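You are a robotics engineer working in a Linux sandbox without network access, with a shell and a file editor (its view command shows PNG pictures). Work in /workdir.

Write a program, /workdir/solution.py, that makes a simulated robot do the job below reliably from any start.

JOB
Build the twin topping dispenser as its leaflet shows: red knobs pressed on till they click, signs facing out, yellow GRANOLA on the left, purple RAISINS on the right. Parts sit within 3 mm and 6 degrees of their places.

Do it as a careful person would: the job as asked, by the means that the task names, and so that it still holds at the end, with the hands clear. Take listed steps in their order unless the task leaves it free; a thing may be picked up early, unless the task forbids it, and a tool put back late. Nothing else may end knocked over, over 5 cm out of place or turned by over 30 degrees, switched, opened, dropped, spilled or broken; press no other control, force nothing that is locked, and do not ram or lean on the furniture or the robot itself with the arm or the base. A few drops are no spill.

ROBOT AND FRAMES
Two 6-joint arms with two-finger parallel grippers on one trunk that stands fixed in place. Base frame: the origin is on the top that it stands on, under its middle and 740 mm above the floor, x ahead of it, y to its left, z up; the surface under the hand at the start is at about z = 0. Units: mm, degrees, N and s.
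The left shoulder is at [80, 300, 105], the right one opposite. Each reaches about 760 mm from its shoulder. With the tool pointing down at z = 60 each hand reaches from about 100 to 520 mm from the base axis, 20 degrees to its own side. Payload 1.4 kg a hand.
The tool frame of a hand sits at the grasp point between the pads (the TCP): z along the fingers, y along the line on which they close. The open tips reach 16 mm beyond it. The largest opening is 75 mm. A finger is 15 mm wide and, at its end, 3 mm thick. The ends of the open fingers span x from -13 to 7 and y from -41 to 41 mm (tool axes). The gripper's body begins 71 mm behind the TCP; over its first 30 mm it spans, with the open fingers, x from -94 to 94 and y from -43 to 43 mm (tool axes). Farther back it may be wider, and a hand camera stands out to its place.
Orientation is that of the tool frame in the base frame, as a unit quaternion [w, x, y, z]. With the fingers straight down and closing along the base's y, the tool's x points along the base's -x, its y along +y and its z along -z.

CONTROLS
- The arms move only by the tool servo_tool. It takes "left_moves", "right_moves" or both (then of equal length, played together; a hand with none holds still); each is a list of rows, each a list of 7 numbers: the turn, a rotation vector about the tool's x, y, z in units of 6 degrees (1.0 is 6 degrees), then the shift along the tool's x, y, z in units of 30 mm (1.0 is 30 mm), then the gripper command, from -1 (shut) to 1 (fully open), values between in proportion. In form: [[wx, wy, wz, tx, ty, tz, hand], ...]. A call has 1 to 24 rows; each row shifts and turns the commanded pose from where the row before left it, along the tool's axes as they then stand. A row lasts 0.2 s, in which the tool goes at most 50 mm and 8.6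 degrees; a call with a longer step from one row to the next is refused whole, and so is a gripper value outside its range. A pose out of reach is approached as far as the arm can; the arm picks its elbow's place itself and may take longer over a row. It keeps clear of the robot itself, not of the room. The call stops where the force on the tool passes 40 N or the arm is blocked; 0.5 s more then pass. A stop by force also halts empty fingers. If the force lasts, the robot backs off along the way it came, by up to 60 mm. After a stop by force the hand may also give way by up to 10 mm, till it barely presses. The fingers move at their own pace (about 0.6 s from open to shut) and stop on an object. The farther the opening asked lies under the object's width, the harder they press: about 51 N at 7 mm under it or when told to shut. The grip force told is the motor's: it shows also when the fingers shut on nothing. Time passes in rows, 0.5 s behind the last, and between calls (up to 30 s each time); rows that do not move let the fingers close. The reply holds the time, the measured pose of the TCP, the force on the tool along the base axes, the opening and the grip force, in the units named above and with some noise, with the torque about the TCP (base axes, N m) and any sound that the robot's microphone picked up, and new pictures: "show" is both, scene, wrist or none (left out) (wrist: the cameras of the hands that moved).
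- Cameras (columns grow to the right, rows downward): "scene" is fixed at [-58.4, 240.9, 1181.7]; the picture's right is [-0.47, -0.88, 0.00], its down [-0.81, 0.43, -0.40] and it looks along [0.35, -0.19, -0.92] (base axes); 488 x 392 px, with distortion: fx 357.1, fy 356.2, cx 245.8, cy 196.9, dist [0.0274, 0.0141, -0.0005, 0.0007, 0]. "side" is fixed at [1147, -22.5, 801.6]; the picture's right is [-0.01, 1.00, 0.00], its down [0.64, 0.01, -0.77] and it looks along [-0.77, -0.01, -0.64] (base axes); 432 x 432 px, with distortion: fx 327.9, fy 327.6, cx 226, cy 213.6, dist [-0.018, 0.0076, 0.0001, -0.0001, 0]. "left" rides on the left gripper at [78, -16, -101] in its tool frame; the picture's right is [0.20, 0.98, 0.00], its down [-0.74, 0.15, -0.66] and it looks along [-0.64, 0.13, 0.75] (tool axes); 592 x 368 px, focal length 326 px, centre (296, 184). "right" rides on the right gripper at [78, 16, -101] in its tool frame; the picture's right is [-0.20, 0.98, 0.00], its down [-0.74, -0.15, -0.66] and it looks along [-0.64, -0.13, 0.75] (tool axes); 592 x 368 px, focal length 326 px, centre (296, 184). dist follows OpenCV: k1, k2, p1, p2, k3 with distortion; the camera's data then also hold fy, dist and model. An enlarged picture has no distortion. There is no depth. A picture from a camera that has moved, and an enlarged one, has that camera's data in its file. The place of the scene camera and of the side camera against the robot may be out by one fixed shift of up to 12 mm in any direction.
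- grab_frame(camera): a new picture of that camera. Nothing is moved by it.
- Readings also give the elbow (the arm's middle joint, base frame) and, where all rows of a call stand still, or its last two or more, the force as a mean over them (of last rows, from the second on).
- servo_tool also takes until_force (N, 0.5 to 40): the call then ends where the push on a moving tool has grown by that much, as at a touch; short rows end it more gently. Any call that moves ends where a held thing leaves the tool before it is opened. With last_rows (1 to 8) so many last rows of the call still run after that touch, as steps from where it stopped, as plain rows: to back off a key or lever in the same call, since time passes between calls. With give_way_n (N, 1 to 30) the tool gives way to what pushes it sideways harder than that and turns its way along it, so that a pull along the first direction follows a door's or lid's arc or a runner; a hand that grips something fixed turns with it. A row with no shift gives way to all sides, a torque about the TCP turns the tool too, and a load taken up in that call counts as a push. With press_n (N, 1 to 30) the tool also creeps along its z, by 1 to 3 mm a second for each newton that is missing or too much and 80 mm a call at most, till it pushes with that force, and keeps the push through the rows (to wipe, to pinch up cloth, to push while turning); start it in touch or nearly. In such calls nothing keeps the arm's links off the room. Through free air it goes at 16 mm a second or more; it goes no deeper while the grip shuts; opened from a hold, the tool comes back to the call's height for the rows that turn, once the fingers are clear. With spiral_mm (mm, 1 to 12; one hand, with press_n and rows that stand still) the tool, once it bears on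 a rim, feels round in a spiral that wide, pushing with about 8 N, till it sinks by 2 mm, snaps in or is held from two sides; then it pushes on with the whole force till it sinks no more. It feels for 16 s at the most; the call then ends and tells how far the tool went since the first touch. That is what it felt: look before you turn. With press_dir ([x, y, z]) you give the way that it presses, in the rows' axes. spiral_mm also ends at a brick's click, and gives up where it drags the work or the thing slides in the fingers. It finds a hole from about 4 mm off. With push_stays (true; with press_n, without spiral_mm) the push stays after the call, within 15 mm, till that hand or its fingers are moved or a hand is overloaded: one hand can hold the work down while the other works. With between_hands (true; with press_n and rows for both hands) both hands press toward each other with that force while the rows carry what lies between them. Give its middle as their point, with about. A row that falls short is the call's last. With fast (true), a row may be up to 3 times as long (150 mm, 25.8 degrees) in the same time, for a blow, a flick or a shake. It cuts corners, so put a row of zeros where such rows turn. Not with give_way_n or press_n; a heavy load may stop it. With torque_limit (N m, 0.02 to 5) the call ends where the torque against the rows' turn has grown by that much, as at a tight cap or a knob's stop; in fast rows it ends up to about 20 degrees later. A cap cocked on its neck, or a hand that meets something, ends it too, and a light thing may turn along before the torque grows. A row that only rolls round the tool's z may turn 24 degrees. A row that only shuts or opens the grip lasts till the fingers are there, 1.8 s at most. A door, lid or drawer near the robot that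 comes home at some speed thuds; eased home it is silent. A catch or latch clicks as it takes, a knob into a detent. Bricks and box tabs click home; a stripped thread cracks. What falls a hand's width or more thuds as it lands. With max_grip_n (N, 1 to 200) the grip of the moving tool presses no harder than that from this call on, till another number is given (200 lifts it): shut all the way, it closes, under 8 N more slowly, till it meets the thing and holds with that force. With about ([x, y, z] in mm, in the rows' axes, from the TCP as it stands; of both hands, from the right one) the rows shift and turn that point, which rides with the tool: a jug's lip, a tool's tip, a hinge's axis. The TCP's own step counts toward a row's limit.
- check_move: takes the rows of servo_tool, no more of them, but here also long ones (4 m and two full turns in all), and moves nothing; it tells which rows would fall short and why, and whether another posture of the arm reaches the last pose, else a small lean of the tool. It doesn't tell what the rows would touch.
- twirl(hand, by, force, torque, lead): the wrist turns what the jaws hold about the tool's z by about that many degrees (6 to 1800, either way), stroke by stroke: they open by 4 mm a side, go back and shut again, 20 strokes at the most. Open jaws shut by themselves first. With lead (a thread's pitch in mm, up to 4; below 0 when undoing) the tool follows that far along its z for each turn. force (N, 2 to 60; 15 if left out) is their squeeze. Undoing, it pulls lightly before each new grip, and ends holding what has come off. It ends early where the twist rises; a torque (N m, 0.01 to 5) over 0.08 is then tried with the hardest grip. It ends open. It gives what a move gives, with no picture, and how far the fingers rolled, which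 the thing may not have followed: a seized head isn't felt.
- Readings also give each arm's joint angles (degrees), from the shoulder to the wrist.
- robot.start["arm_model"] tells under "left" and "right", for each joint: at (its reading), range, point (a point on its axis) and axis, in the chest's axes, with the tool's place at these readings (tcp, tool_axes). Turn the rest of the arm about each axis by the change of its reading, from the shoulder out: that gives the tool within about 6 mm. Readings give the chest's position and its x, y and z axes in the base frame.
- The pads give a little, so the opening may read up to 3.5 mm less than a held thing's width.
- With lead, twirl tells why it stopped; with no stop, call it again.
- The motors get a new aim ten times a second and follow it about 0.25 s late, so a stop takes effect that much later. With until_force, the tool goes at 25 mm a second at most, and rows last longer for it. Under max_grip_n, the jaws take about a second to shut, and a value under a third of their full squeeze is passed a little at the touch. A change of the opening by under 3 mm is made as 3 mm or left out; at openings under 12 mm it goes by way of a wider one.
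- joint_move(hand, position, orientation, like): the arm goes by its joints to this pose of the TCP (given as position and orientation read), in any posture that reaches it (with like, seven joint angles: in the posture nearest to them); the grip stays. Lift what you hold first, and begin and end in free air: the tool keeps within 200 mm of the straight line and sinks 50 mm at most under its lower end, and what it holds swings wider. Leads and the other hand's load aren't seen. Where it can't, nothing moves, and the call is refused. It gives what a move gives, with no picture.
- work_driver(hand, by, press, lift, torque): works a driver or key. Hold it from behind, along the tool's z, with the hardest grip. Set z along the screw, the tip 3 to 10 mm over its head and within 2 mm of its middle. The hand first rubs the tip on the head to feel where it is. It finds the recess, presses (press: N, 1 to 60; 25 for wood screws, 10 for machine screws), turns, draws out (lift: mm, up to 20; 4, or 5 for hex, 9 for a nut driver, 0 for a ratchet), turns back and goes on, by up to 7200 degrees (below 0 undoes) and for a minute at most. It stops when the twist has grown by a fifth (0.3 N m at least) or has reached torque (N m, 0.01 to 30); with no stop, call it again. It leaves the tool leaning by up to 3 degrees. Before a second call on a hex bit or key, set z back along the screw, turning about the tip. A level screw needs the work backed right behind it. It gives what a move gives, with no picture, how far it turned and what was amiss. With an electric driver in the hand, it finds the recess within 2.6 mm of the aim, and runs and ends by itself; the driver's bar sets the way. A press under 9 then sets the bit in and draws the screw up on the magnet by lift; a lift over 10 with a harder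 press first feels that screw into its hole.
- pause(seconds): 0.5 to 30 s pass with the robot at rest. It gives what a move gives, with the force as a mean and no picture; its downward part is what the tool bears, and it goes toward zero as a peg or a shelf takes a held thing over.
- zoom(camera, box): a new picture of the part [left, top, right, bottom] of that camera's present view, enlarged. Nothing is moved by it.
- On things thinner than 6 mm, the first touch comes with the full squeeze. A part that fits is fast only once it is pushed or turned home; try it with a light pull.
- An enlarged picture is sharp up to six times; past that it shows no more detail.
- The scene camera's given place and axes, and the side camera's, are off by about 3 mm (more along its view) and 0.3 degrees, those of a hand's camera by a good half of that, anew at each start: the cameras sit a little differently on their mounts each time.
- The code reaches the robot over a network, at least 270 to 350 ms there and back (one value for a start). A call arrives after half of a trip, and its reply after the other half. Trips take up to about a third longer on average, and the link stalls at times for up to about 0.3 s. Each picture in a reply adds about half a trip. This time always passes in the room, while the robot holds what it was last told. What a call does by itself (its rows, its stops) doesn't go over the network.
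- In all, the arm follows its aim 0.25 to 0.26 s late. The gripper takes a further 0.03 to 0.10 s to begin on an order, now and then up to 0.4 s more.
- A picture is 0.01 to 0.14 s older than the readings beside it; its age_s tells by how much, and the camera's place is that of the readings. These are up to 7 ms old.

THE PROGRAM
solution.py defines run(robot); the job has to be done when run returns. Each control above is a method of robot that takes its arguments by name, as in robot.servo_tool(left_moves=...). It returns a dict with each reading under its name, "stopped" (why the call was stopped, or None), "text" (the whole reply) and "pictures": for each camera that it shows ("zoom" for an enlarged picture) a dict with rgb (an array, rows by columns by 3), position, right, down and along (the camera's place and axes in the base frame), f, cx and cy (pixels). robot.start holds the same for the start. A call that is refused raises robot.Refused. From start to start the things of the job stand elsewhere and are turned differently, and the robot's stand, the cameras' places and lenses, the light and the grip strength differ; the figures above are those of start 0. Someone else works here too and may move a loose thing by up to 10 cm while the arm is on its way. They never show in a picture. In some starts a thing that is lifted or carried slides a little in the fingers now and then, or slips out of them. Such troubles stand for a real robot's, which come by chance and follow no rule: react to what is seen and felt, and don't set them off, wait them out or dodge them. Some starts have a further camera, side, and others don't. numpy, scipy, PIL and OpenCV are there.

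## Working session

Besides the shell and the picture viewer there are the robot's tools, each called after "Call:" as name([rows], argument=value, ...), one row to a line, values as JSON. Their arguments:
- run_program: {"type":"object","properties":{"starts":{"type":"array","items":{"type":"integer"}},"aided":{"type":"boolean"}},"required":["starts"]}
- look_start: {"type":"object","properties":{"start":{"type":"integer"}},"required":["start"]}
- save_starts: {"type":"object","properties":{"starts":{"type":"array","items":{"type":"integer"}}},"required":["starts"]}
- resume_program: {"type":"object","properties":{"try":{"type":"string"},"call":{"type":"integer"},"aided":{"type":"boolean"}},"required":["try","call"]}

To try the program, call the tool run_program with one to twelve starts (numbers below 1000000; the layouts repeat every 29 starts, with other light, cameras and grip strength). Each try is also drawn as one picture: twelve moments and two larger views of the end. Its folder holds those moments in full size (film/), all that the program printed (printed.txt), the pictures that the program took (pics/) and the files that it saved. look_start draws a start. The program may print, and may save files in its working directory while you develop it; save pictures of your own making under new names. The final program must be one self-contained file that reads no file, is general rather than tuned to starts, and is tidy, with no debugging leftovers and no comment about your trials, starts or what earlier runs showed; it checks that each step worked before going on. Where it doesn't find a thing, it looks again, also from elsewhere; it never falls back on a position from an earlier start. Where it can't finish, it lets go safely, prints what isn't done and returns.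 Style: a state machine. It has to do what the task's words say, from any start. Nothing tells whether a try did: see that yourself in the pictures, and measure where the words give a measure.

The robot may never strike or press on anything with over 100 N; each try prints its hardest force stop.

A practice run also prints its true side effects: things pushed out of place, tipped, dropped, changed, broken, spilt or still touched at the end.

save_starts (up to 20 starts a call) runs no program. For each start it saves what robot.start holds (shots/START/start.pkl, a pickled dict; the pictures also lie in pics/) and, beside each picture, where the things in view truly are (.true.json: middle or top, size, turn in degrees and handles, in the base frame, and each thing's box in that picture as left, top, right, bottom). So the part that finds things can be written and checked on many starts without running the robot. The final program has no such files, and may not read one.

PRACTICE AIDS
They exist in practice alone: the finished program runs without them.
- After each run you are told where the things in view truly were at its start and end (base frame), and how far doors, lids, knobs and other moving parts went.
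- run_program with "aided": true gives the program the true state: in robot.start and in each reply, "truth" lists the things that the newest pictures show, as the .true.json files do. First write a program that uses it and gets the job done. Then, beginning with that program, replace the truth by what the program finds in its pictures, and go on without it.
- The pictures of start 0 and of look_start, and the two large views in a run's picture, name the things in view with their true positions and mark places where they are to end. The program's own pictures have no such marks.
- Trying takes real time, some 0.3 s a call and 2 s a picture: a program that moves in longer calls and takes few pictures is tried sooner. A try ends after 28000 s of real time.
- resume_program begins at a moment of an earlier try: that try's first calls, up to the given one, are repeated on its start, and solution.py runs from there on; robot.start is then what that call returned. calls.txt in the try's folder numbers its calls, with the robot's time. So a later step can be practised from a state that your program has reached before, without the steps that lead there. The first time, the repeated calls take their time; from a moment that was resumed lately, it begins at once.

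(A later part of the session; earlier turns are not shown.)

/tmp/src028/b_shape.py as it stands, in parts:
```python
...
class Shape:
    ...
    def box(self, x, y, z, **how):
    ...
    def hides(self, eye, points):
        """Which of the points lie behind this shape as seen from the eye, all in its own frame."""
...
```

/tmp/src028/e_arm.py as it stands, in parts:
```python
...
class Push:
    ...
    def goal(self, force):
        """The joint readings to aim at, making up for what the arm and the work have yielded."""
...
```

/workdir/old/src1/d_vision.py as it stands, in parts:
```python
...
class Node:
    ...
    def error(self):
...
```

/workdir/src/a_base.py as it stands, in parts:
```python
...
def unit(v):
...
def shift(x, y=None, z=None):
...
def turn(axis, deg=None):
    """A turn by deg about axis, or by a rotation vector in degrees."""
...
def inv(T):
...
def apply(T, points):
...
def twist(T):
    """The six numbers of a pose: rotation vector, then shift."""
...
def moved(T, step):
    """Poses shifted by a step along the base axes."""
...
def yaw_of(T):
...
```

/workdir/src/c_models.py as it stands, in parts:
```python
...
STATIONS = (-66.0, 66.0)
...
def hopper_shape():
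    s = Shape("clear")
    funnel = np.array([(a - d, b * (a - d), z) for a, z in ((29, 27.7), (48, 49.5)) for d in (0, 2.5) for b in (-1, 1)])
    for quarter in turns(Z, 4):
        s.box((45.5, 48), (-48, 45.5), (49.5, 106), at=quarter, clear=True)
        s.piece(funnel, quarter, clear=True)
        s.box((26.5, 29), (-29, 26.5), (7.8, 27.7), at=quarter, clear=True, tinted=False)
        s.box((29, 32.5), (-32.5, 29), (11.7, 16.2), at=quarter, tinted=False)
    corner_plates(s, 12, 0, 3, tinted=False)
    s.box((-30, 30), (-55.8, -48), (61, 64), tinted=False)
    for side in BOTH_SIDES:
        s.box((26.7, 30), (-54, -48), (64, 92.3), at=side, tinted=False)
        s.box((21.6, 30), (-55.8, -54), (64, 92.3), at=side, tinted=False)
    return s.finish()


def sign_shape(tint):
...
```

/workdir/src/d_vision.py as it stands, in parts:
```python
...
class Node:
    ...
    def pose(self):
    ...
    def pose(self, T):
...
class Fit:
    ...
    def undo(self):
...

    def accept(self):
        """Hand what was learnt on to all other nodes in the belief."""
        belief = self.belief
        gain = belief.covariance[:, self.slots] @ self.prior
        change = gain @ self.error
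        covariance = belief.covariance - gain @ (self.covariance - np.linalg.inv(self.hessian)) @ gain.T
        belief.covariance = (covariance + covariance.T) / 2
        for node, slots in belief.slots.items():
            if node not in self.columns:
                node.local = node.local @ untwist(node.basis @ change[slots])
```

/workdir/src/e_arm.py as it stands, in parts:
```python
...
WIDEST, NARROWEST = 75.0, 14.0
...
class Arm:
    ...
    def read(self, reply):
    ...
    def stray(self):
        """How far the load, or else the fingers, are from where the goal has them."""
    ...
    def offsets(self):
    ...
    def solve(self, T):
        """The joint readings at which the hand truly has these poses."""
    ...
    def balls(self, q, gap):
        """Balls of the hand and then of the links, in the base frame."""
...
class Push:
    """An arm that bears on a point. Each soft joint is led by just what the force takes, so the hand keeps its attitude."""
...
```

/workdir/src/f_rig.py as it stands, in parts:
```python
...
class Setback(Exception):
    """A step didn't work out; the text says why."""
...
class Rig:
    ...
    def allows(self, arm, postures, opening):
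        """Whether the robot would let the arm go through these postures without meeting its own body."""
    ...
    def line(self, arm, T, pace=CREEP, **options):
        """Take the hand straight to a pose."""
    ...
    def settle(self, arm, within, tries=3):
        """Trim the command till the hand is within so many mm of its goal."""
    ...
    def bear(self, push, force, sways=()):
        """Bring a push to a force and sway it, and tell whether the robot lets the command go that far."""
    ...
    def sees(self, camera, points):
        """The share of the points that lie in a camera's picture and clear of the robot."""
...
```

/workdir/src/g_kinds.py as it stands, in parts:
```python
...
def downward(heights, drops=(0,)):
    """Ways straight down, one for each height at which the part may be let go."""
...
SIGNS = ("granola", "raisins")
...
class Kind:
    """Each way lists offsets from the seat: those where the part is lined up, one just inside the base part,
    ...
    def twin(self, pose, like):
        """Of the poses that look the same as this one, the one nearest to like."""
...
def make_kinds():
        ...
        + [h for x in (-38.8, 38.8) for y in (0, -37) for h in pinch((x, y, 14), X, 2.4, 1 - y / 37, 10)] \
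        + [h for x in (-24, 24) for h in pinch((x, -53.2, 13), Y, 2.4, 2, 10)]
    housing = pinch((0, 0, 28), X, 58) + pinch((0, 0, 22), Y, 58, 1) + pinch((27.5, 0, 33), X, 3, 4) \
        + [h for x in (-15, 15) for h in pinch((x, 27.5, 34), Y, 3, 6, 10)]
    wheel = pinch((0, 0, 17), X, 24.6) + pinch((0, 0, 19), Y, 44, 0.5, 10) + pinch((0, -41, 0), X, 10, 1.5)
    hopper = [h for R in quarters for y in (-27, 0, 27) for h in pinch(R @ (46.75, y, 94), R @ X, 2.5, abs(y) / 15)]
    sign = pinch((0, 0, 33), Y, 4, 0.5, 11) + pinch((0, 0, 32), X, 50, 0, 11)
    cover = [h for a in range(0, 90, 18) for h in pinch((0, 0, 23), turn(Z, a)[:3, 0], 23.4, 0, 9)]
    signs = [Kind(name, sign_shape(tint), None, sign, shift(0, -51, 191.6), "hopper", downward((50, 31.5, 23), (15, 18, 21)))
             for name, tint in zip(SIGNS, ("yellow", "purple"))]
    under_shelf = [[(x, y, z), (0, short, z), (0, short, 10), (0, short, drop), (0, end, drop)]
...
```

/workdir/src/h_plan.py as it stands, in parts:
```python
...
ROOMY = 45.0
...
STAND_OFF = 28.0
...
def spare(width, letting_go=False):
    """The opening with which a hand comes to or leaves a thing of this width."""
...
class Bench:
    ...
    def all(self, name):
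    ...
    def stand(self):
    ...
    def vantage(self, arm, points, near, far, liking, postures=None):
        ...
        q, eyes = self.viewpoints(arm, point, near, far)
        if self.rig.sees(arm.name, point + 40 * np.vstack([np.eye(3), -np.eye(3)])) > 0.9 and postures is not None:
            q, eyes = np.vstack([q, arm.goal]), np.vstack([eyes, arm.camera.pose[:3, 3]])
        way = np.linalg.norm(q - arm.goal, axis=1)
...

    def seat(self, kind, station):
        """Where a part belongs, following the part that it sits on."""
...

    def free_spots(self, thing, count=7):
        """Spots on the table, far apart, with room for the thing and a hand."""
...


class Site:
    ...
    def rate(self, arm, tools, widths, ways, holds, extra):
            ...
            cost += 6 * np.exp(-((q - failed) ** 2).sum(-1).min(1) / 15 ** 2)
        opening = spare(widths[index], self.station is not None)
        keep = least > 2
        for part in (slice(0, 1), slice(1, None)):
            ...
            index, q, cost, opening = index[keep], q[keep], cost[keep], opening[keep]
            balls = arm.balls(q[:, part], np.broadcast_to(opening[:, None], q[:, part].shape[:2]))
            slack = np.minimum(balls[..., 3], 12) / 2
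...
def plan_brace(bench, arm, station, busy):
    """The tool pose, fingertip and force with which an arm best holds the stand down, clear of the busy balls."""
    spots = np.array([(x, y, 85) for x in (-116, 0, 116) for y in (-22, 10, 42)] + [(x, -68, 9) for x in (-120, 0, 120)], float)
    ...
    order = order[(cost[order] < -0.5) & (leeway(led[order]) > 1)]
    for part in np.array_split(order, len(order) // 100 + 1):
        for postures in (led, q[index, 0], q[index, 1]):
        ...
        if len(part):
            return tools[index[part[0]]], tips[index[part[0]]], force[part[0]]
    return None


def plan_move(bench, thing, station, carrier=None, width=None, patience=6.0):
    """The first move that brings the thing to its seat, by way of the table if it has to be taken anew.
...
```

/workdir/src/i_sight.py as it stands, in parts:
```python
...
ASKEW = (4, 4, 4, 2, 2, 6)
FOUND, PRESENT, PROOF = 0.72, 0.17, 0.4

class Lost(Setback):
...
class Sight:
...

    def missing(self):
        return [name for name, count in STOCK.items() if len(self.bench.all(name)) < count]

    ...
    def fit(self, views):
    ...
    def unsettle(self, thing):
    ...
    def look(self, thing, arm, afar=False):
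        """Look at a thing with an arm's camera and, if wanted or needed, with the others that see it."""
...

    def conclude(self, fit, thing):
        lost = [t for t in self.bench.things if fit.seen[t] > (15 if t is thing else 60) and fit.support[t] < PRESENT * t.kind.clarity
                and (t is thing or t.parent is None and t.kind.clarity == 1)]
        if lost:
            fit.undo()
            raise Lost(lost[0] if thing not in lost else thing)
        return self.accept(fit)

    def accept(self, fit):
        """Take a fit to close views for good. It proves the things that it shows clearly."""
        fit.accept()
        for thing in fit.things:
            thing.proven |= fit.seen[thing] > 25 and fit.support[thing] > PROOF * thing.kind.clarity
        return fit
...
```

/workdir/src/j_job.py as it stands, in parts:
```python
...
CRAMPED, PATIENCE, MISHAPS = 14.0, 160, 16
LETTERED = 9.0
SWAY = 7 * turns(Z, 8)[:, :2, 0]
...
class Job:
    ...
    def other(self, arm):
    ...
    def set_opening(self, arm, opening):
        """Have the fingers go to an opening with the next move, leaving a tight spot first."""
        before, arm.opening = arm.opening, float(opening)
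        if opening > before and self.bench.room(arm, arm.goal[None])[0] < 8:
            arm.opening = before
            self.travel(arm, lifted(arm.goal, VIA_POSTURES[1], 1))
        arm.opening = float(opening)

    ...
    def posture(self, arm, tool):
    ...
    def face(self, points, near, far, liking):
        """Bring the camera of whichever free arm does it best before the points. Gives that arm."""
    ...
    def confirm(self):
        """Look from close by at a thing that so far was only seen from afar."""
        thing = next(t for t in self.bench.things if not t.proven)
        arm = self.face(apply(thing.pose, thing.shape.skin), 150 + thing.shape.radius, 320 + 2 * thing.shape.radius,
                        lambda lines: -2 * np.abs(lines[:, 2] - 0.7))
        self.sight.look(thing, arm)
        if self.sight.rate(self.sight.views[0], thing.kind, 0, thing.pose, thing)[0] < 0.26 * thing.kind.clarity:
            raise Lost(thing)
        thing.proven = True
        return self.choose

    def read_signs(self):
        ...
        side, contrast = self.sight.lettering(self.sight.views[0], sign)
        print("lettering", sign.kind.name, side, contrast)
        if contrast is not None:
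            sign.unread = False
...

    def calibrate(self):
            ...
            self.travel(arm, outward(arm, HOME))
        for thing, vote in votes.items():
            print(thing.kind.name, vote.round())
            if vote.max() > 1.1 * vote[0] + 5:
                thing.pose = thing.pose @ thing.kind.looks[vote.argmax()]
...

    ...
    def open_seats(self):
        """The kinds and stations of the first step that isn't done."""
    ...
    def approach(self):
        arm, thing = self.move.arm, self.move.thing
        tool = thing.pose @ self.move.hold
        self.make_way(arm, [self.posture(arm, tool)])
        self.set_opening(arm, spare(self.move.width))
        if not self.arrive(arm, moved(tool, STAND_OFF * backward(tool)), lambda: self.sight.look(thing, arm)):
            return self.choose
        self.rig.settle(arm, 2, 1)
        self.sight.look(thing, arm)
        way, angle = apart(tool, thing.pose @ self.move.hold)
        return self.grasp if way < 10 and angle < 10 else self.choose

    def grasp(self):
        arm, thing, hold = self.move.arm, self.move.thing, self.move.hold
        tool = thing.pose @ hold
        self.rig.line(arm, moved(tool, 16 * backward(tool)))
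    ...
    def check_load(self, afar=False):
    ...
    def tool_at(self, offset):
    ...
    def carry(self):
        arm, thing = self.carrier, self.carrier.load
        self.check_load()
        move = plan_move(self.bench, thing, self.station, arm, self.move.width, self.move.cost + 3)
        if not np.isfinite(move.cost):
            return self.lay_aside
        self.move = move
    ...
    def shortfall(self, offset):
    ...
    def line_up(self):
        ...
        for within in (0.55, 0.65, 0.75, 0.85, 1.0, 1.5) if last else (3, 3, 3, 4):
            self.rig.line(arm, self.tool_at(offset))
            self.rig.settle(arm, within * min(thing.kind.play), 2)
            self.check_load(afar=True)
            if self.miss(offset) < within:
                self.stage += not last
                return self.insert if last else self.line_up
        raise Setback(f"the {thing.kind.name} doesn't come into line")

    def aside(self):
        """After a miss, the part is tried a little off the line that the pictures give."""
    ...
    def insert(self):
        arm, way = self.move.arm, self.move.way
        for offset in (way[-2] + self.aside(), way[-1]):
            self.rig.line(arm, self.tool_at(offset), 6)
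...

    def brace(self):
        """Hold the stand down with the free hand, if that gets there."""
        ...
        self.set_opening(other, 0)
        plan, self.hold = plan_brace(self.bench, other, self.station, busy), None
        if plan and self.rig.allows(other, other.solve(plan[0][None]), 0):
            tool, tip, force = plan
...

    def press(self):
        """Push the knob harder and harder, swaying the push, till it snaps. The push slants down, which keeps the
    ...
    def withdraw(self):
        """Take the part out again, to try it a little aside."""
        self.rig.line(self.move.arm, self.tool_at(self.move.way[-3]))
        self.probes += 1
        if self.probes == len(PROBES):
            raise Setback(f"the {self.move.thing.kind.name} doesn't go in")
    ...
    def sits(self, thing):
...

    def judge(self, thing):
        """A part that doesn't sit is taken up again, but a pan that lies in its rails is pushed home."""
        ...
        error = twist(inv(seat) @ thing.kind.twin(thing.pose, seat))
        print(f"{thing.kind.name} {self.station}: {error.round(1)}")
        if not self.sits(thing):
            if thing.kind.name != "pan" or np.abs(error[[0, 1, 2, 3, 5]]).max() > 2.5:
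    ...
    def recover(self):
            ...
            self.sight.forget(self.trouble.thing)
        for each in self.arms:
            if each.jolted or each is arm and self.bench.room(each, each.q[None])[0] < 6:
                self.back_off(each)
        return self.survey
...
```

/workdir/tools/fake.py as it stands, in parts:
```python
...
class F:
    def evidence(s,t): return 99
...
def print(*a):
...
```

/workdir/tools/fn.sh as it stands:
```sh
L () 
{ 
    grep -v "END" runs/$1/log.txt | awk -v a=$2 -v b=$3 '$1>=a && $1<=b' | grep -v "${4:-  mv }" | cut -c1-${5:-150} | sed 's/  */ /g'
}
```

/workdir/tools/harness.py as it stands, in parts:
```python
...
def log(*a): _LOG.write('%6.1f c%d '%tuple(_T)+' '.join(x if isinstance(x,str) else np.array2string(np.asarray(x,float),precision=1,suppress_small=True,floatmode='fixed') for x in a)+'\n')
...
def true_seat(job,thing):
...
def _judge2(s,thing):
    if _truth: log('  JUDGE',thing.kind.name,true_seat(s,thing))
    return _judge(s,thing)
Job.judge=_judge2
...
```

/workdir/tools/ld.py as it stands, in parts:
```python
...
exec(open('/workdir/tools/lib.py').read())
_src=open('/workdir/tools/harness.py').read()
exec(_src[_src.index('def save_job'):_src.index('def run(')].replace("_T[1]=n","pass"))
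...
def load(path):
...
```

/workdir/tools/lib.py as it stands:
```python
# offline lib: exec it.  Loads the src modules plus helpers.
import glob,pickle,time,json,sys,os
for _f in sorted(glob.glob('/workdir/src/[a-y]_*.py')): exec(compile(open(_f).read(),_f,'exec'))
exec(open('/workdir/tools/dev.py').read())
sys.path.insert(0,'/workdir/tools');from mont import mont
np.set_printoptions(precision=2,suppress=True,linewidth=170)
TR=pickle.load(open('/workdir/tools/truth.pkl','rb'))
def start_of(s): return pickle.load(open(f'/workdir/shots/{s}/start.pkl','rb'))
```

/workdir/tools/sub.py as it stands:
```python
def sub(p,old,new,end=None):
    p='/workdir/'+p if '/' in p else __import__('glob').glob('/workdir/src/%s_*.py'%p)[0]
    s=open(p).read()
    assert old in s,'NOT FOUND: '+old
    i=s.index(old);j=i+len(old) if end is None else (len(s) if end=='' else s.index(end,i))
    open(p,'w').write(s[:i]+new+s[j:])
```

```bash
cd /workdir && . tools/fn.sh; python tools/lk.py 030_start9 3 0.9 96 97;  L 030_start9 788 801 xxx 130; L 030_start9 826 846 xxx 130
```

```text
96 granola [ 0.01 -0.16  0.61  0.12  0.66  0.45] 115 0.64
97 granola [-0.11  0.01 -0.01  0.01  0.09  0.15] 113 0.65
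 789.7 c465 mv r n20 lag [ 0.5 0.0 -0.4 1.4 -0.3 0.8] F [0.5 0.8 2.1] gap 49.0
 789.7 c466 look95 ri 0.1s d [ 0.0 0.1 -0.1 -0.1 -0.1 -0.1] *56/0.66 
 793.2 c467 mv r n10 lag [ 0.1 -0.1 -0.1 2.1 0.6 2.0] F [-1.2 0.9 -2.5] gap 49.0
 793.2 c467 == line_up granola right st 0 cost 2.6 w 50 [ 0.0 0.0 50.0] [ 0.0 0.0 21.0] cpu 72
 794.3 c468 mv r n1 lag [ 0.2 -0.1 -0.2 1.2 0.7 0.8] F [1.8 0.9 1.2] gap 49.0
 794.3 c471 look96 ri+le+si 0.3s d [ 0.0 -0.2 0.6 0.1 0.7 0.4] *115/0.65 hop 1397/0.35
 794.3 c471 miss [ 0.0 0.0 50.0] 2.84 [ 0.3 0.4 0.2 -1.2 3.0 0.5]
 794.3 c471 == line_up granola right st 0 cost 2.6 w 50 [ 0.0 0.0 50.0] [ 0.0 0.0 21.0] cpu 72
 798.3 c472 mv r n5 lag [ 0.7 2.8 -0.5 -3.9 0.4 -8.7] F [0.2 0.1 5.2] gap 49.0
 799.4 c473 mv r n1 lag [ 0.6 2.4 -0.2 -4.1 1.3 -7.8] F [-0.1 1.3 2.6] gap 49.0
 800.5 c474 mv r n1 lag [ 0.7 2.3 -0.4 -6.5 0.6 -7.2] F [ 0.8 -0.8 5.0] gap 49.0
 800.5 c477 look97 ri+le+si 0.3s d [-0.1 0.0 -0.0 0.0 0.1 0.2] *114/0.65 hop 1612/0.13
 800.5 c477 miss [ 0.0 0.0 31.5] 7.73 [-1.8 0.5 0.2 -1.0 -8.4 8.0]
 826.7 c504 mv r n1 lag [ 0.8 2.7 -0.2 -11.9 2.8 -6.2] F [ 4.4 0.4 10.9] gap 49.0
 826.7 c507 look102 ri+le+si 0.3s d [-0.1 0.1 -0.0 -0.0 -0.2 -0.1] *114/0.66 hop 359/0.33 hop 1494/0.11
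 826.7 c507 miss [ 0.0 0.0 31.5] 12.63 [ -2.7 0.7 0.2 -2.5 -13.8 5.6]
 826.7 c507 PRINT line_up: the granola doesn't come into line
 826.7 c507 == recover granola right st 0 cost 2.6 w 50 [ 0.0 0.0 50.0] [ 0.0 0.0 21.0] cpu 74
 826.7 c507 == survey cpu 74
 838.7 c509 mv l n41 lag [-0.5 -0.6 -0.0 -2.8 3.2 -1.7] F [-1.5 3.2 4.9] gap 74.5
 841.8 c510 mv r n11 lag [-5.2 -5.4 2.1 10.4 2.7 31.5] F [ 0.3 1.7 -2.9] gap 49.0
 841.8 c510 PRINT survey: the right arm is held back
 841.8 c510 == recover granola right st 0 cost 2.6 w 50 [ 0.0 0.0 50.0] [ 0.0 0.0 21.0] cpu 74
 843.0 c511 mv r n1 lag [ 0.6 0.1 -0.0 1.1 -2.3 -3.1] F [ 0.9 -1.7 0.7] gap 49.0
 845.2 c512 mv r n6 lag [ 0.6 0.3 -0.2 1.5 -3.0 -4.2] F [ 1.5 -1.3 4.1] gap 49.0
 845.2 c512 == survey cpu 74
```

View /workdir/v/a.png

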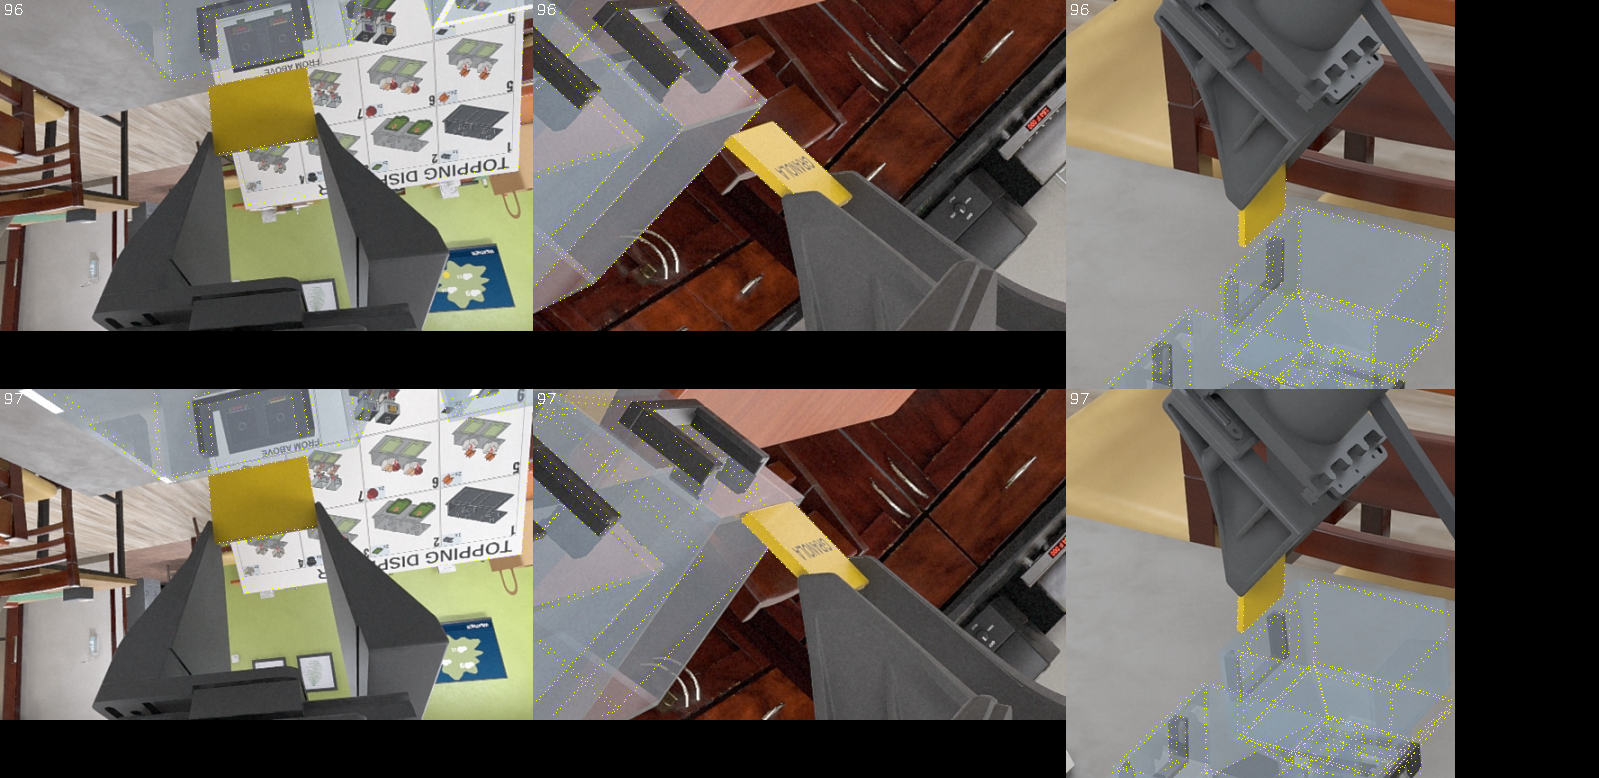

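```bash
cd /workdir && . tools/fn.sh; grep -n "come into line" runs/030_start20/log.txt | head -3; t=$(grep "come into line" runs/030_start20/log.txt | head -1 | awk '{print int($1)}'); L 030_start20 $((t-42)) $((t-22)) xxx 125 | head -22; echo; L 030_start0 1020 1052 xxx 125 | tail -22
```

```text
632: 851.3 c585 PRINT line_up: the granola doesn't come into line
 809.6 c538 mv l n3 lag [-0.6 -0.7 -0.0 -0.0 0.4 2.5] F [ 0.1 0.7 -1.1] gap 49.0
 809.6 c538 == line_up granola left st 0 cost 2.3 w 50 [ 0.0 0.0 50.0] [ 0.0 0.0 21.0] cpu 69
 810.6 c539 mv l n1 lag [ 0.2 -0.2 0.2 -0.2 0.3 0.4] F [ 0.2 1.0 -2.5] gap 49.0
 810.6 c542 look109 le+ri+sc 0.4s d [-0.9 0.0 0.0 -0.0 -0.2 0.0] *148/0.48 sta 217/0.42 rai 29/0.08 hop 693/0.21
 810.6 c542 miss [ 0.0 0.0 31.5] 0.66 [-1.3 -0.1 0.1 -0.3 -0.7 0.0]
 813.7 c543 mv l n2 lag [-0.0 -0.7 0.1 0.3 0.0 1.4] F [-0.5 -0.8 0.1] gap 49.0
 814.8 c544 mv l n1 lag [-0.1 -0.2 -0.0 -0.0 -0.4 1.1] F [ 0.3 -0.3 1.9] gap 49.0
 815.9 c545 mv l n1 lag [ 0.1 0.1 0.2 -0.1 0.3 -0.3] F [ 0.3 -0.3 -0.9] gap 49.0
 815.9 c548 look110 le+ri+sc 0.4s d [-0.1 -0.0 -0.1 0.0 -0.1 0.0] *151/0.45 sta 217/0.41 rai 28/0.08 hop 679/0.22
 815.9 c548 miss [ 0.0 0.0 31.5] 0.64 [-0.1 0.1 0.0 -0.7 -0.7 0.7]
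 815.9 c548 == insert granola left st 0 cost 2.3 w 50 [ 0.0 0.0 50.0] [ 0.0 0.0 21.0] cpu 70
 819.3 c549 mv l n4 lag [ 0.4 1.0 -0.1 -0.1 -0.8 -5.0] F [-2.5 -2.3 5.9] gap 49.0
 820.4 c550 mv l n1 lag [ 0.4 1.0 -0.2 -0.2 -0.3 -4.3] F [-2.6 0.8 4.0] gap 49.0
 820.4 c553 look111 le+ri+sc 0.4s d [ 0.9 -0.0 0.1 -0.0 0.8 -0.1] *153/0.46 sta 226/0.44 rai 30/0.09 hop 695/0.21
 820.4 c553 == withdraw granola left st 0 cost 2.3 w 50 [ 0.0 0.0 50.0] [ 0.0 0.0 21.0] cpu 70
 823.9 c554 mv l n4 lag [-0.5 -0.1 0.0 -0.9 0.2 2.5] F [-0.9 0.2 -3.4] gap 49.0
 823.9 c554 == line_up granola left st 0 cost 2.3 w 50 [ 0.0 0.0 50.0] [ 0.0 0.0 21.0] cpu 70
 825.0 c555 mv l n1 lag [-0.5 -0.3 0.0 -0.2 0.2 2.6] F [-1.3 2.2 -3.0] gap 49.0
 826.1 c556 mv l n1 lag [-0.2 -0.0 0.1 0.6 -0.1 1.3] F [ 0.3 1.2 -1.3] gap 49.0
 827.3 c557 mv l n1 lag [-0.1 -0.3 -0.1 0.4 -0.4 1.3] F [-1.0 -1.9 1.1] gap 49.0
 827.3 c560 look112 le+ri+sc 0.4s d [-0.9 0.0 0.2 -0.0 -0.2 0.0] *149/0.46 sta 217/0.43 rai 31/0.10 hop 719/0.22
 827.3 c560 miss [ 1.1 0.6 31.5] 1.16 [-1.5 0.2 0.2 -0.9 -1.2 -1.7]

1031.2 c694 look141 ri+le+si 0.3s d [ 0.3 0.1 -0.1 0.0 0.2 -0.0] *164/0.76 hou 43/0.22 hop 1612/0.14 hop 499/0.35
1031.2 c694 miss [ 0.0 0.0 31.5] 0.35 [ 0.3 0.0 0.3 0.1 0.3 -0.2]
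1031.2 c694 == insert raisins right st 1 cost 3.1 w 50 [ 0.0 0.0 50.0] [ 0.0 0.0 21.0] cpu 85
1034.4 c695 mv r n3 lag [-0.4 0.1 -0.1 -0.4 -0.3 -0.8] F [0.1 1.9 0.8] gap 49.0
1035.8 c696 mv r n1 lag [-0.0 0.6 0.1 -0.8 0.1 -1.9] F [0.4 0.2 0.6] gap 49.0
1036.8 c697 mv r n1 lag [-0.0 0.6 0.1 -0.3 -0.4 -1.8] F [-0.5 -0.5 2.9] gap 49.0
1036.8 c700 look142 ri+si+le 0.3s d [-0.2 0.0 -0.1 -0.0 -0.1 -0.0] *152/0.76 hou 50/0.23 hop 1893/0.14 hop 592/0.34
1039.8 c701 mv r n1 lag [-0.2 0.5 0.2 -0.9 0.1 -1.8] F [0.2 1.6 4.5] gap 49.0
1040.9 c702 mv r n1 lag [-0.1 0.4 0.2 -1.2 0.4 -1.5] F [-0.3 -2.8 -2.2] gap 49.0
1040.9 c702 == release raisins right st 1 cost 3.1 w 50 [ 0.0 0.0 50.0] [ 0.0 0.0 21.0] cpu 85
1042.4 c703 mv r n1 lag [ 0.4 -0.3 -0.1 0.3 -0.5 2.3] F [ 0.1 -1.1 0.1] gap 58.9
1044.5 c704 mv r n6 lag [ 0.1 -0.7 -0.2 0.4 -0.9 2.1] F [-0.4 -2.0 -0.8] gap 58.9
1044.5 c704 == inspect raisins right st 1 cost 3.1 w 50 [ 0.0 0.0 50.0] [ 0.0 0.0 21.0] cpu 85
1044.5 c707 CHANGE [-3.3 -1.0 -1.1 0.4 -1.1 11.7]
1044.5 c707 look143 ri+le+si 0.4s d [-0.5 0.4 -2.7 -1.4 -0.4 -0.2] *145/0.16 sta 48/0.68 hou 72/0.23 hop 1991/0.14
1051.1 c708 mv r n17 lag [-0.2 -0.5 -0.1 -0.5 -1.1 1.2] F [ 1.0 1.7 -0.2] gap 74.9
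1051.1 c711 CHANGE [-2.3 2.9 -0.4 -3.3 -1.9 4.4]
1051.1 c711 look144 ri+le+sc 0.4s d [ 0.4 0.0 -0.9 0.5 -0.3 -0.1] *147/0.14 sta 374/0.38 hou 52/0.27 hou 93/0.28 hop 1816
1051.1 c711 PRINT inspect: the raisins isn't where it was
1051.1 c711 == recover raisins right st 1 cost 3.1 w 50 [ 0.0 0.0 50.0] [ 0.0 0.0 21.0] cpu 87
1051.1 c711 FORGET raisins [261.4 -66.2 225.5]
1051.1 c711 == survey cpu 87
```

```bash
cd /workdir && cat > /tmp/s.py <<'E'
import pickle,glob,numpy as np,collections
d=collections.defaultdict(list)
for f in glob.glob('/workdir/runs/0[23][089]_start*/moves.pkl'):
    for m in pickle.load(open(f,'rb')):
        if len(m)>11: d[m[11],m[1]>1].append(m[9])
for k in sorted(d):
    if len(d[k])>20: print(k,len(d[k]),np.percentile(d[k],[50,80,90,95,98,100]).round(1))
E
python /tmp/s.py
```

```text
('approach', False) 157 [ 1.7  2.7  3.7  4.9  5.7 13.5]
('approach', True) 391 [ 2.6  4.5  6.1 11.3 52.5 77.6]
('brace', True) 75 [ 21.5  58.9  61.1  65.8  95.2 146.1]
('calibrate', True) 184 [1.8 2.7 3.  3.3 3.7 5.3]
('carry', False) 80 [1.9 2.9 3.6 4.3 5.5 6.5]
('carry', True) 448 [ 2.5  4.1  5.2  6.7  9.7 55.6]
('confirm', True) 68 [2.2 3.6 4.2 4.4 4.6 6.2]
('grasp', False) 334 [1.2 1.9 2.6 3.1 4.6 5.7]
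('grasp', True) 432 [ 1.8  2.8  3.8  5.1  6.7 11.7]
('insert', False) 247 [ 1.9  3.8  4.9  6.   8.  10.8]
('insert', True) 329 [ 1.4  3.6  4.8  6.   7.3 10.8]
('lay_aside', True) 40 [ 7.4 37.3 46.8 49.8 51.  51.3]
('line_up', False) 811 [ 1.4  2.4  3.2  5.  11.9 14.8]
('line_up', True) 182 [ 1.7  2.8  4.7  6.8  8.4 12.4]
('press', True) 206 [ 37.7  70.5  83.7  90.2  93.7 106.4]
('recover', False) 72 [ 3.3  5.5  6.9 12.6 19.7 23.5]
('recover', True) 68 [ 4.7 12.9 26.1 27.4 41.7 50.1]
('release', False) 92 [1.1 2.  2.8 3.9 5.  6.1]
('release', True) 92 [1.8 3.2 5.3 6.6 8.  8.9]
('search', True) 45 [1.8 2.9 3.6 4.  5.1 6.9]
('set_down', False) 54 [1.2 1.9 2.5 2.9 3.4 3.8]
('set_down', True) 40 [ 1.5  2.4  3.4  5.  20.2 20.6]
('shove', True) 26 [1.9 2.5 3.  3.8 4.3 4.6]
('survey', True) 166 [ 5.1  8.3 11.7 14.4 16.5 35.9]
('wake', True) 36 [2.3 3.  3.2 3.5 4.2 5.9]
('withdraw', True) 91 [2.4 3.4 4.4 5.1 5.8 7.8]
```

```bash
cd /workdir && for f in runs/0[12]*_start*/log.txt runs/030*/log.txt; do n=$(grep -c "== grasp" $f); s=$(grep -B12 "left the tool" $f | grep "==" | tail -3 | awk '{printf "%s:%s:%s ",$1,$4,$5}'); m=$(grep -c "left the tool" $f); [ $n -gt 2 ] && echo -n "$(echo $f | cut -d/ -f2 | sed 's/_start/s/'):$n/$m $s| "; done; echo; grep -h -i "slip\|someone\|moved by" runs/030_start*/*.txt | grep -v "^ *[0-9.]* c" | head -5
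```

```text
013s4:3/0 | 017s0:3/0 | 018s0:5/0 | 018s3:13/0 | 018s6:3/0 | 018s7:8/0 | 027s3:3/0 | 028s0:13/2 101.4:choose:cpu 101.4:approach:pan 109.7:grasp:pan | 028s10:17/0 | 028s3:19/0 | 028s5:15/0 | 028s6:6/0 | 028s7:4/0 | 030s0:15/0 | 030s12:11/0 | 030s20:11/0 | 030s6:8/0 | 030s7:10/0 | 030s9:13/0 | 
```

```bash
cd /workdir && . tools/fn.sh; grep "left the tool\|HEARD" runs/028_start0/log.txt | cut -c1-140 | head; for f in runs/028*/log.txt runs/030*/log.txt runs/018*/log.txt; do awk -v f=$(echo $f | cut -d/ -f2) '/ == /{st=$4;k=$5} /CHANGE/{if(st=="carry"||st=="line_up"||st=="set_down"){sub(/.*CHANGE/,"");printf "%s %s %s %s\n",f,st,k,$0}}' $f; done | sed 's/  */ /g' | head -30
```

```text
 119.3 c48 STOP stopped in row 5 (left hand): the held thing left the tool; the commanded pose is now the measured one
 119.3 c48 PRINT grasp: the move stopped: stopped in row 5 (left hand): the held thing left the tool; the commanded pose is now the measured
 974.0 c659 HEARD heard: snap
028_start0 carry pan [ 1.2 -0.0 -0.3 0.3 -1.0 1.9]
028_start0 carry pan [ 1.2 -0.0 -0.3 0.3 -1.0 1.9]
028_start0 carry pan [ 1.2 -0.7 0.1 0.0 1.5 -0.3]
028_start0 set_down pan [-5.4 0.7 -0.0 -0.3 0.7 -7.2]
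028_start0 carry pan [-3.5 0.5 -0.7 0.8 1.0 -6.3]
028_start0 line_up pan [-6.0 0.9 -0.3 0.1 -1.0 -7.6]
028_start0 carry pan [ 0.7 -0.1 1.1 -1.6 6.0 -2.5]
028_start0 carry pan [-0.1 -0.3 -0.7 0.9 -3.9 2.3]
028_start0 line_up pan [ 7.6 -0.3 0.1 0.3 -2.8 8.2]
028_start0 line_up pan [-6.0 0.0 0.5 -0.8 0.4 -5.7]
028_start0 carry housing [ 0.5 -0.3 0.1 0.1 1.9 -3.0]
028_start0 carry housing [ 0.3 -0.3 0.5 0.2 2.4 -1.6]
028_start10 carry pan [-4.3 2.1 0.0 -1.0 -4.3 -8.8]
028_start10 carry pan [-0.1 -0.3 -0.2 2.9 -0.3 -1.4]
028_start10 carry pan [ 1.4 -0.6 0.9 -0.6 -0.8 1.2]
028_start10 line_up pan [-9.3 -1.4 0.9 -0.3 -2.2 -8.6]
028_start3 set_down pan [-0.9 -2.4 0.1 0.6 -0.5 -1.2]
028_start3 set_down pan [-0.9 -2.4 0.1 0.6 -0.5 -1.2]
028_start3 line_up pan [-0.2 -0.9 0.5 -0.2 -2.8 -3.6]
028_start3 line_up pan [-1.8 0.5 0.7 -1.0 -1.5 -2.9]
028_start3 carry pan [ 0.8 -0.8 0.8 -0.3 2.3 -0.9]
028_start5 carry pan [ 1.4 1.3 0.4 -1.1 -0.7 -2.1]
028_start5 carry chute [ 0.1 -0.3 -0.2 1.7 0.3 -0.3]
028_start5 carry chute [ 0.1 -0.3 -0.2 1.7 0.3 -0.3]
028_start5 carry chute [-4.2 -1.9 -0.1 1.0 -2.0 0.2]
028_start5 carry chute [-4.2 -1.7 -0.3 1.3 -3.2 1.1]
028_start6 carry pan [ 0.8 3.4 0.5 -0.9 -0.2 0.7]
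028_start6 carry pan [ 0.4 1.5 0.6 -1.6 -0.0 1.0]
028_start6 carry pan [-1.8 0.0 -0.6 0.8 -1.4 -1.8]
028_start6 carry pan [-1.8 0.0 -0.6 0.8 -1.4 -1.8]
```

```bash
cd /workdir && cat > /tmp/e.py <<'E'
exec(open('/workdir/tools/sub.py').read())
# models, kinds
sub('c',"s.box((-30, 30), (-55.8, -48), (61, 64), tinted=False)","s.box((-30, 30), (-55.8, -48), (64.4, 67.4), tinted=False)")
sub('c',"(-54, -48), (64, 92.3)","(-54, -48), (67.4, 92.3)")
sub('c',"(-55.8, -54), (64, 92.3)","(-55.8, -54), (67.4, 92.3)")
sub('g','''    signs = [Kind(name, sign_shape(tint), None, sign, shift(0, -51, 191.6), "hopper", downward((50, 31.5, 23), (15, 18, 21)))
''','''    along_wall = [[(0, -11, 42), (0, 0.2, 28.5), (0, 0.2, 20.5), (0, 0.2, drop)] for drop in (14, 17, 20)]
    signs = [Kind(name, sign_shape(tint), None, sign, shift(0, -50.7, 195), "hopper", along_wall)
''')
# planner: shut fingers too
sub('h','''        stops = [moved(held[index], d * away) for d in (0, 12, STAND_OFF)] \\
            + [moved(tools[index], offset) for offset in (offsets[:, 0], offsets[:, :2].mean(1), offsets[:, 1])]
''','''        stops = [moved(held[index], d * away) for d in (0, 12, STAND_OFF)] \\
            + [moved(tools[index], offset) for offset in (offsets[:, 0], offsets[:, :2].mean(1), offsets[:, 1], offsets[:, -1])]
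''')
sub('h','''        opening = spare(widths[index], self.station is not None)
''','''        opening = np.where(np.arange(len(stops)) < 3, spare(widths[index], self.station is not None)[:, None],
                           np.where(widths[index] > 0, widths[index], NARROWEST)[:, None])
''')
sub('h',"balls = arm.balls(q[:, part], np.broadcast_to(opening[:, None], q[:, part].shape[:2]))","balls = arm.balls(q[:, part], opening[:, part])")
sub('h','''        if self.rig.sees(arm.name, point + 40 * np.vstack([np.eye(3), -np.eye(3)])) > 0.9 and postures is not None:
''','''        frame, eye = point + 40 * np.vstack([np.eye(3), -np.eye(3)]), arm.camera.pose[:3, 3]
        covered = any(f.shape.hides(apply(inv(f.pose), eye), apply(inv(f.pose), frame)).any() for f in arm.fingers)
        if postures is not None and self.rig.sees(arm.name, frame) > 0.9 and not covered:
''')
sub('h',"np.vstack([eyes, arm.camera.pose[:3, 3]])","np.vstack([eyes, eye])")
sub('h','''    def seat(self, kind, station):''','''    def base_of(self, kind, station):
        return next((base for base in self.all(kind.base) if base.station == station), None)

    def seat(self, kind, station):
        """Where a part belongs, following the part that it sits on."""
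        place, base = self.stand.pose @ shift(STATIONS[station], 0, 0), self.base_of(kind, station)
        if base is None:
            return place @ kind.seat
        own = base.kind.twin(base.pose, place @ base.kind.seat) @ inv(base.kind.seat)
        step = (apply(own, kind.seat[:3, 3]) - apply(place, kind.seat[:3, 3])) * ((0.5, 0.5, 1) if kind.name == "cover" else 1)
        yaw = 0 if base.kind.name == "wheel" else yaw_of(inv(place) @ own)
        at = apply(place, kind.seat[:3, 3]) + step
        seat = place @ turn(Z, yaw) @ kind.seat
        return moved(seat, at - seat[:3, 3])

''','    def free_spots')
sub('h','''    """The tool pose, fingertip and force with which an arm best holds the stand down, clear of the busy balls."""''',
'''    """Tool poses, fingertips and forces with which an arm can hold the stand down clear of the busy balls, the best first."""''')
sub('h',"len(order) // 100 + 1):","len(order) // 40 + 1):")
sub('h','''            return tools[index[part[0]]], tips[index[part[0]]], force[part[0]]
    return None
''','''            yield tools[index[part[0]]], tips[index[part[0]]], force[part[0]]
''')
# sight
sub('i','''    def conclude(self, fit, thing):''','''    def conclude(self, fit, thing):
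        """The thing and the stand have to be there. Other things that don't show where they should are to be proven anew."""
        for each, least in ((thing, 15), *((stand, 60) for stand in self.bench.all("stand"))):
            if fit.seen[each] > least and fit.support[each] < PRESENT * each.kind.clarity:
                fit.undo()
                raise Lost(each)
        for each in fit.things:
            bears = each.station is not None and each.kind.name in ("housing", "hopper")
            floor = BEARING if bears else PRESENT * (each.parent is None and each.kind.clarity == 1)
            each.proven &= each is thing or fit.seen[each] < 60 + 140 * bears or fit.support[each] >= floor
        return self.accept(fit)

''','    def accept(')
sub('i',"FOUND, PRESENT, PROOF = 0.72, 0.17, 0.4","FOUND, PRESENT, BEARING, PROOF = 0.72, 0.17, 0.23, 0.4")
# job
sub('j','''        before, arm.opening = arm.opening, float(opening)
''','''        before, room = arm.opening, ROOMY
        for arm.opening in np.linspace(before, opening, 5)[1:]:
            room = min(room, self.bench.room(arm, arm.goal[None])[0])
        if opening != before and room < 8:
''','            arm.opening = before\n')
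sub('j','''        thing = next(t for t in self.bench.things if not t.proven)
''','''        thing = next(t for t in self.bench.things if not t.proven)
        if thing.station is not None:
            return self.examine(thing, np.zeros(3))
''')
sub('j','''        for thing, vote in votes.items():
            print(thing.kind.name, vote.round())
''','''        for camera in self.rig.fixed:
            view = self.rig.view(camera, self.sight.middles() + 60 * Z)
            self.sight.fit([view]).accept()
        for thing, vote in votes.items():
''')
sub('i','''    def missing(self):''','''    def middles(self):
        return np.array([t.middle for t in self.bench.things])

    def missing(self):''')
sub('j','''        self.check_load()
        move = plan_move(self.bench, thing, self.station, arm''','''        self.check_load()
        if (thing.kind.name, self.station) not in self.open_seats():
            self.station = None
        move = plan_move(self.bench, thing, self.station, arm''')
sub('j','''            self.rig.line(arm, self.tool_at(offset))
            self.rig.settle(arm, within * min(thing.kind.play), 2)
            self.check_load(afar=True)
''','''            self.rig.line(arm, self.tool_at(offset))
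            if arm.stray() > BLOCKED and self.stage:
                return self.withdraw
            self.rig.settle(arm, within * min(thing.kind.play), 2)
            self.check_load(afar=True)
            self.check_base()
''')
sub('j','''    def aside(self):''','''    def check_base(self, nudged=False):
        """Make sure that the part on which the carried one is to sit is still in its own seat."""
        base = self.bench.base_of(self.move.thing.kind, self.station)
        if base and (nudged or not base.proven):
            self.sight.unsettle(base)
            self.sight.look(base, self.move.arm, afar=True)
            base.proven = True
            if not nudged and not self.sits(base):
                base.proven = False
                raise Setback(f"the {base.kind.name} seems out of its seat")

    def aside(self):''')
sub('j','''        arm, way = self.move.arm, self.move.way
        for offset in (way[-2] + self.aside(), way[-1]):''','''        """Go just inside the base part, and on if nothing holds the part back."""
        arm, name, way = self.move.arm, self.move.thing.kind.name, self.move.way
        inside = way[-2] + self.aside()
        self.rig.line(arm, self.tool_at(inside), 6)
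        self.rig.settle(arm, 1.2, 1)
        if name in SIGNS:
            self.check_base(nudged=True)
        elif self.shortfall(inside) > 1.8:
            self.check_load(afar=True)
        if self.shortfall(inside) > 2.8:
            return self.withdraw
        self.rig.line(arm, self.tool_at(way[-1]), 6)
        self.rig.settle(arm, 1.2, 3 if name in ("pan", "knob") else int(name not in SIGNS))
        return self.brace if name == "knob" else self.release

''','    def brace(')
sub('j','''        plan, self.hold = plan_brace(self.bench, other, self.station, busy), None
''','''        self.hold = None
        for tool, tip, force in itertools.islice(plan_brace(self.bench, other, self.station, busy), 4):
            try:
                route = self.bench.route(other, self.posture(other, moved(tool, STAND_OFF * Z)))
            except Setback:
                continue
            if self.rig.allows(other, other.solve(tool[None]), 0):
                self.rig.move({other: route})
                self.rig.settle(other, 2, 1)
                self.sight.look(self.bench.stand, other)
                self.rig.line(other, moved(tool, -2 * Z))
                self.hold = Push(other, tip)
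                for share in (0.3, 0.7, 1):
                    self.rig.bear(self.hold, -share * force * Z)
                break
        return self.press

''','    def press(')
sub('j','''        """Take the part out again, to try it a little aside."""
        self.rig.line(self.move.arm, self.tool_at(self.move.way[-3]))
        self.probes += 1
''','''        """Take the part back, to try it a little aside."""
        arm, way = self.move.arm, self.move.way
        if self.shortfall(way[self.stage]) > 2 and self.stage:
            self.stage -= 1
        arm.trim = 0.5 * arm.trim
        self.rig.line(arm, self.tool_at(way[self.stage]))
        if self.move.thing.kind.name in SIGNS:
            self.check_base(nudged=True)
        self.probes += 1
''')
sub('j','''        arm, thing = self.move.arm, self.move.thing
        if self.sight.look(thing, arm, afar=True).evidence(thing) < 12''','''        arm, thing = self.move.arm, self.move.thing
        thing.proven = False
        if self.sight.look(thing, arm, afar=True).evidence(thing) < 12 or not self.sits(thing):
            return self.examine(thing, unit(arm.camera.pose[:3, 3] - thing.middle))
        return self.judge(thing)

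    def examine(self, thing, own_line):
        arm = self.face(apply(thing.pose, thing.shape.skin), 180, 450,
                        lambda lines: -2 * (lines @ own_line) ** 2 - 1.5 * np.abs(lines[:, 2] - 0.35))
        self.sight.unsettle(thing)
        self.sight.look(thing, arm, afar=True)
        return self.judge(thing)

''','    def judge(')
sub('j','''        print(f"{thing.kind.name} {self.station}: {error.round(1)}")
''','''        thing.proven = True
''')
sub('j','''        for each in self.arms:
            if each.jolted or each is arm''','''        for each in self.arms:
            each.trim = np.zeros(6)
            if each.jolted or each is arm''')
sub('j','''        print("lettering", sign.kind.name, side, contrast)
''','')
sub('j',"LETTERED = 9.0","LETTERED, BLOCKED = 9.0, 7.0")
sub('tools/harness.py','''    if _truth: log('  JUDGE',thing.kind.name,true_seat(s,thing))
''','''    S=s.bench.seat(thing.kind,thing.station);log('PRINT',thing.kind.name,'%d:'%thing.station,twist(inv(S)@thing.kind.twin(thing.pose,S)),true_seat(s,thing) if _truth else '')
''')
E
python /tmp/e.py && (python tools/fake.py "[0,3,4]" > /tmp/f1.txt 2>&1 & python tools/fake.py "[1,19,9]" > /tmp/f2.txt 2>&1; wait; cat /tmp/f1.txt /tmp/f2.txt)
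```

```text
0 t683 cpu38 panL0 panR1 chuR2 houL0 houR0 wheR1 wheL1 knoL1 knoR1 RhopL6 hopL1 hopR2 raiR2 graL4 covL0 covR0
3 t825 cpu70 panL1 RpanL13 panR7 chuR2 houL0 wheL1 knoL1 RknoR5 UknoR1 hopL2 RhopR5 hopL0 RraiL15 raiL3 RgraR16 graR3 covL0 covR0
4 t838 cpu75 panR1 RpanR12 panR6 PpanR0 chuR2 RchuR6 chuR2 houR0 houR2 wheR1 RwheR5 wheR1 UknoL2 RknoR5 knoR1 hopR2 RhopL5 hopR0 RgraR14 graR2 RraiR14 raiR2 covR0
1 t458 cpu26 panL5 RpanR7 panR1 chuR2 houR0 wheR2 UknoR1 UknoL1 hopR3 <choose: no hand can bring the hopper to its place> <not done: hopper and the steps that follow>
19 t788 cpu68 panR5 PpanR2 panR5 PpanR0 chuR2 houR1 wheR1 UknoL4 RknoR5 knoR1 hopR1 RhopR6 hopR0 RgraR15 graR3 RraiR15 raiR2 covR0
9 t982 cpu103 RpanR7 panR2 RpanR7 panR1 chuR2 houR0 houR1 wheR3 RwheR6 wheR1 RknoR5 knoR1 RknoR5 knoR1 RhopL7 hopR0 RhopR11 RhopR9 hopR0 RraiR15 raiR3 RgraR15 graR3 covR0
```

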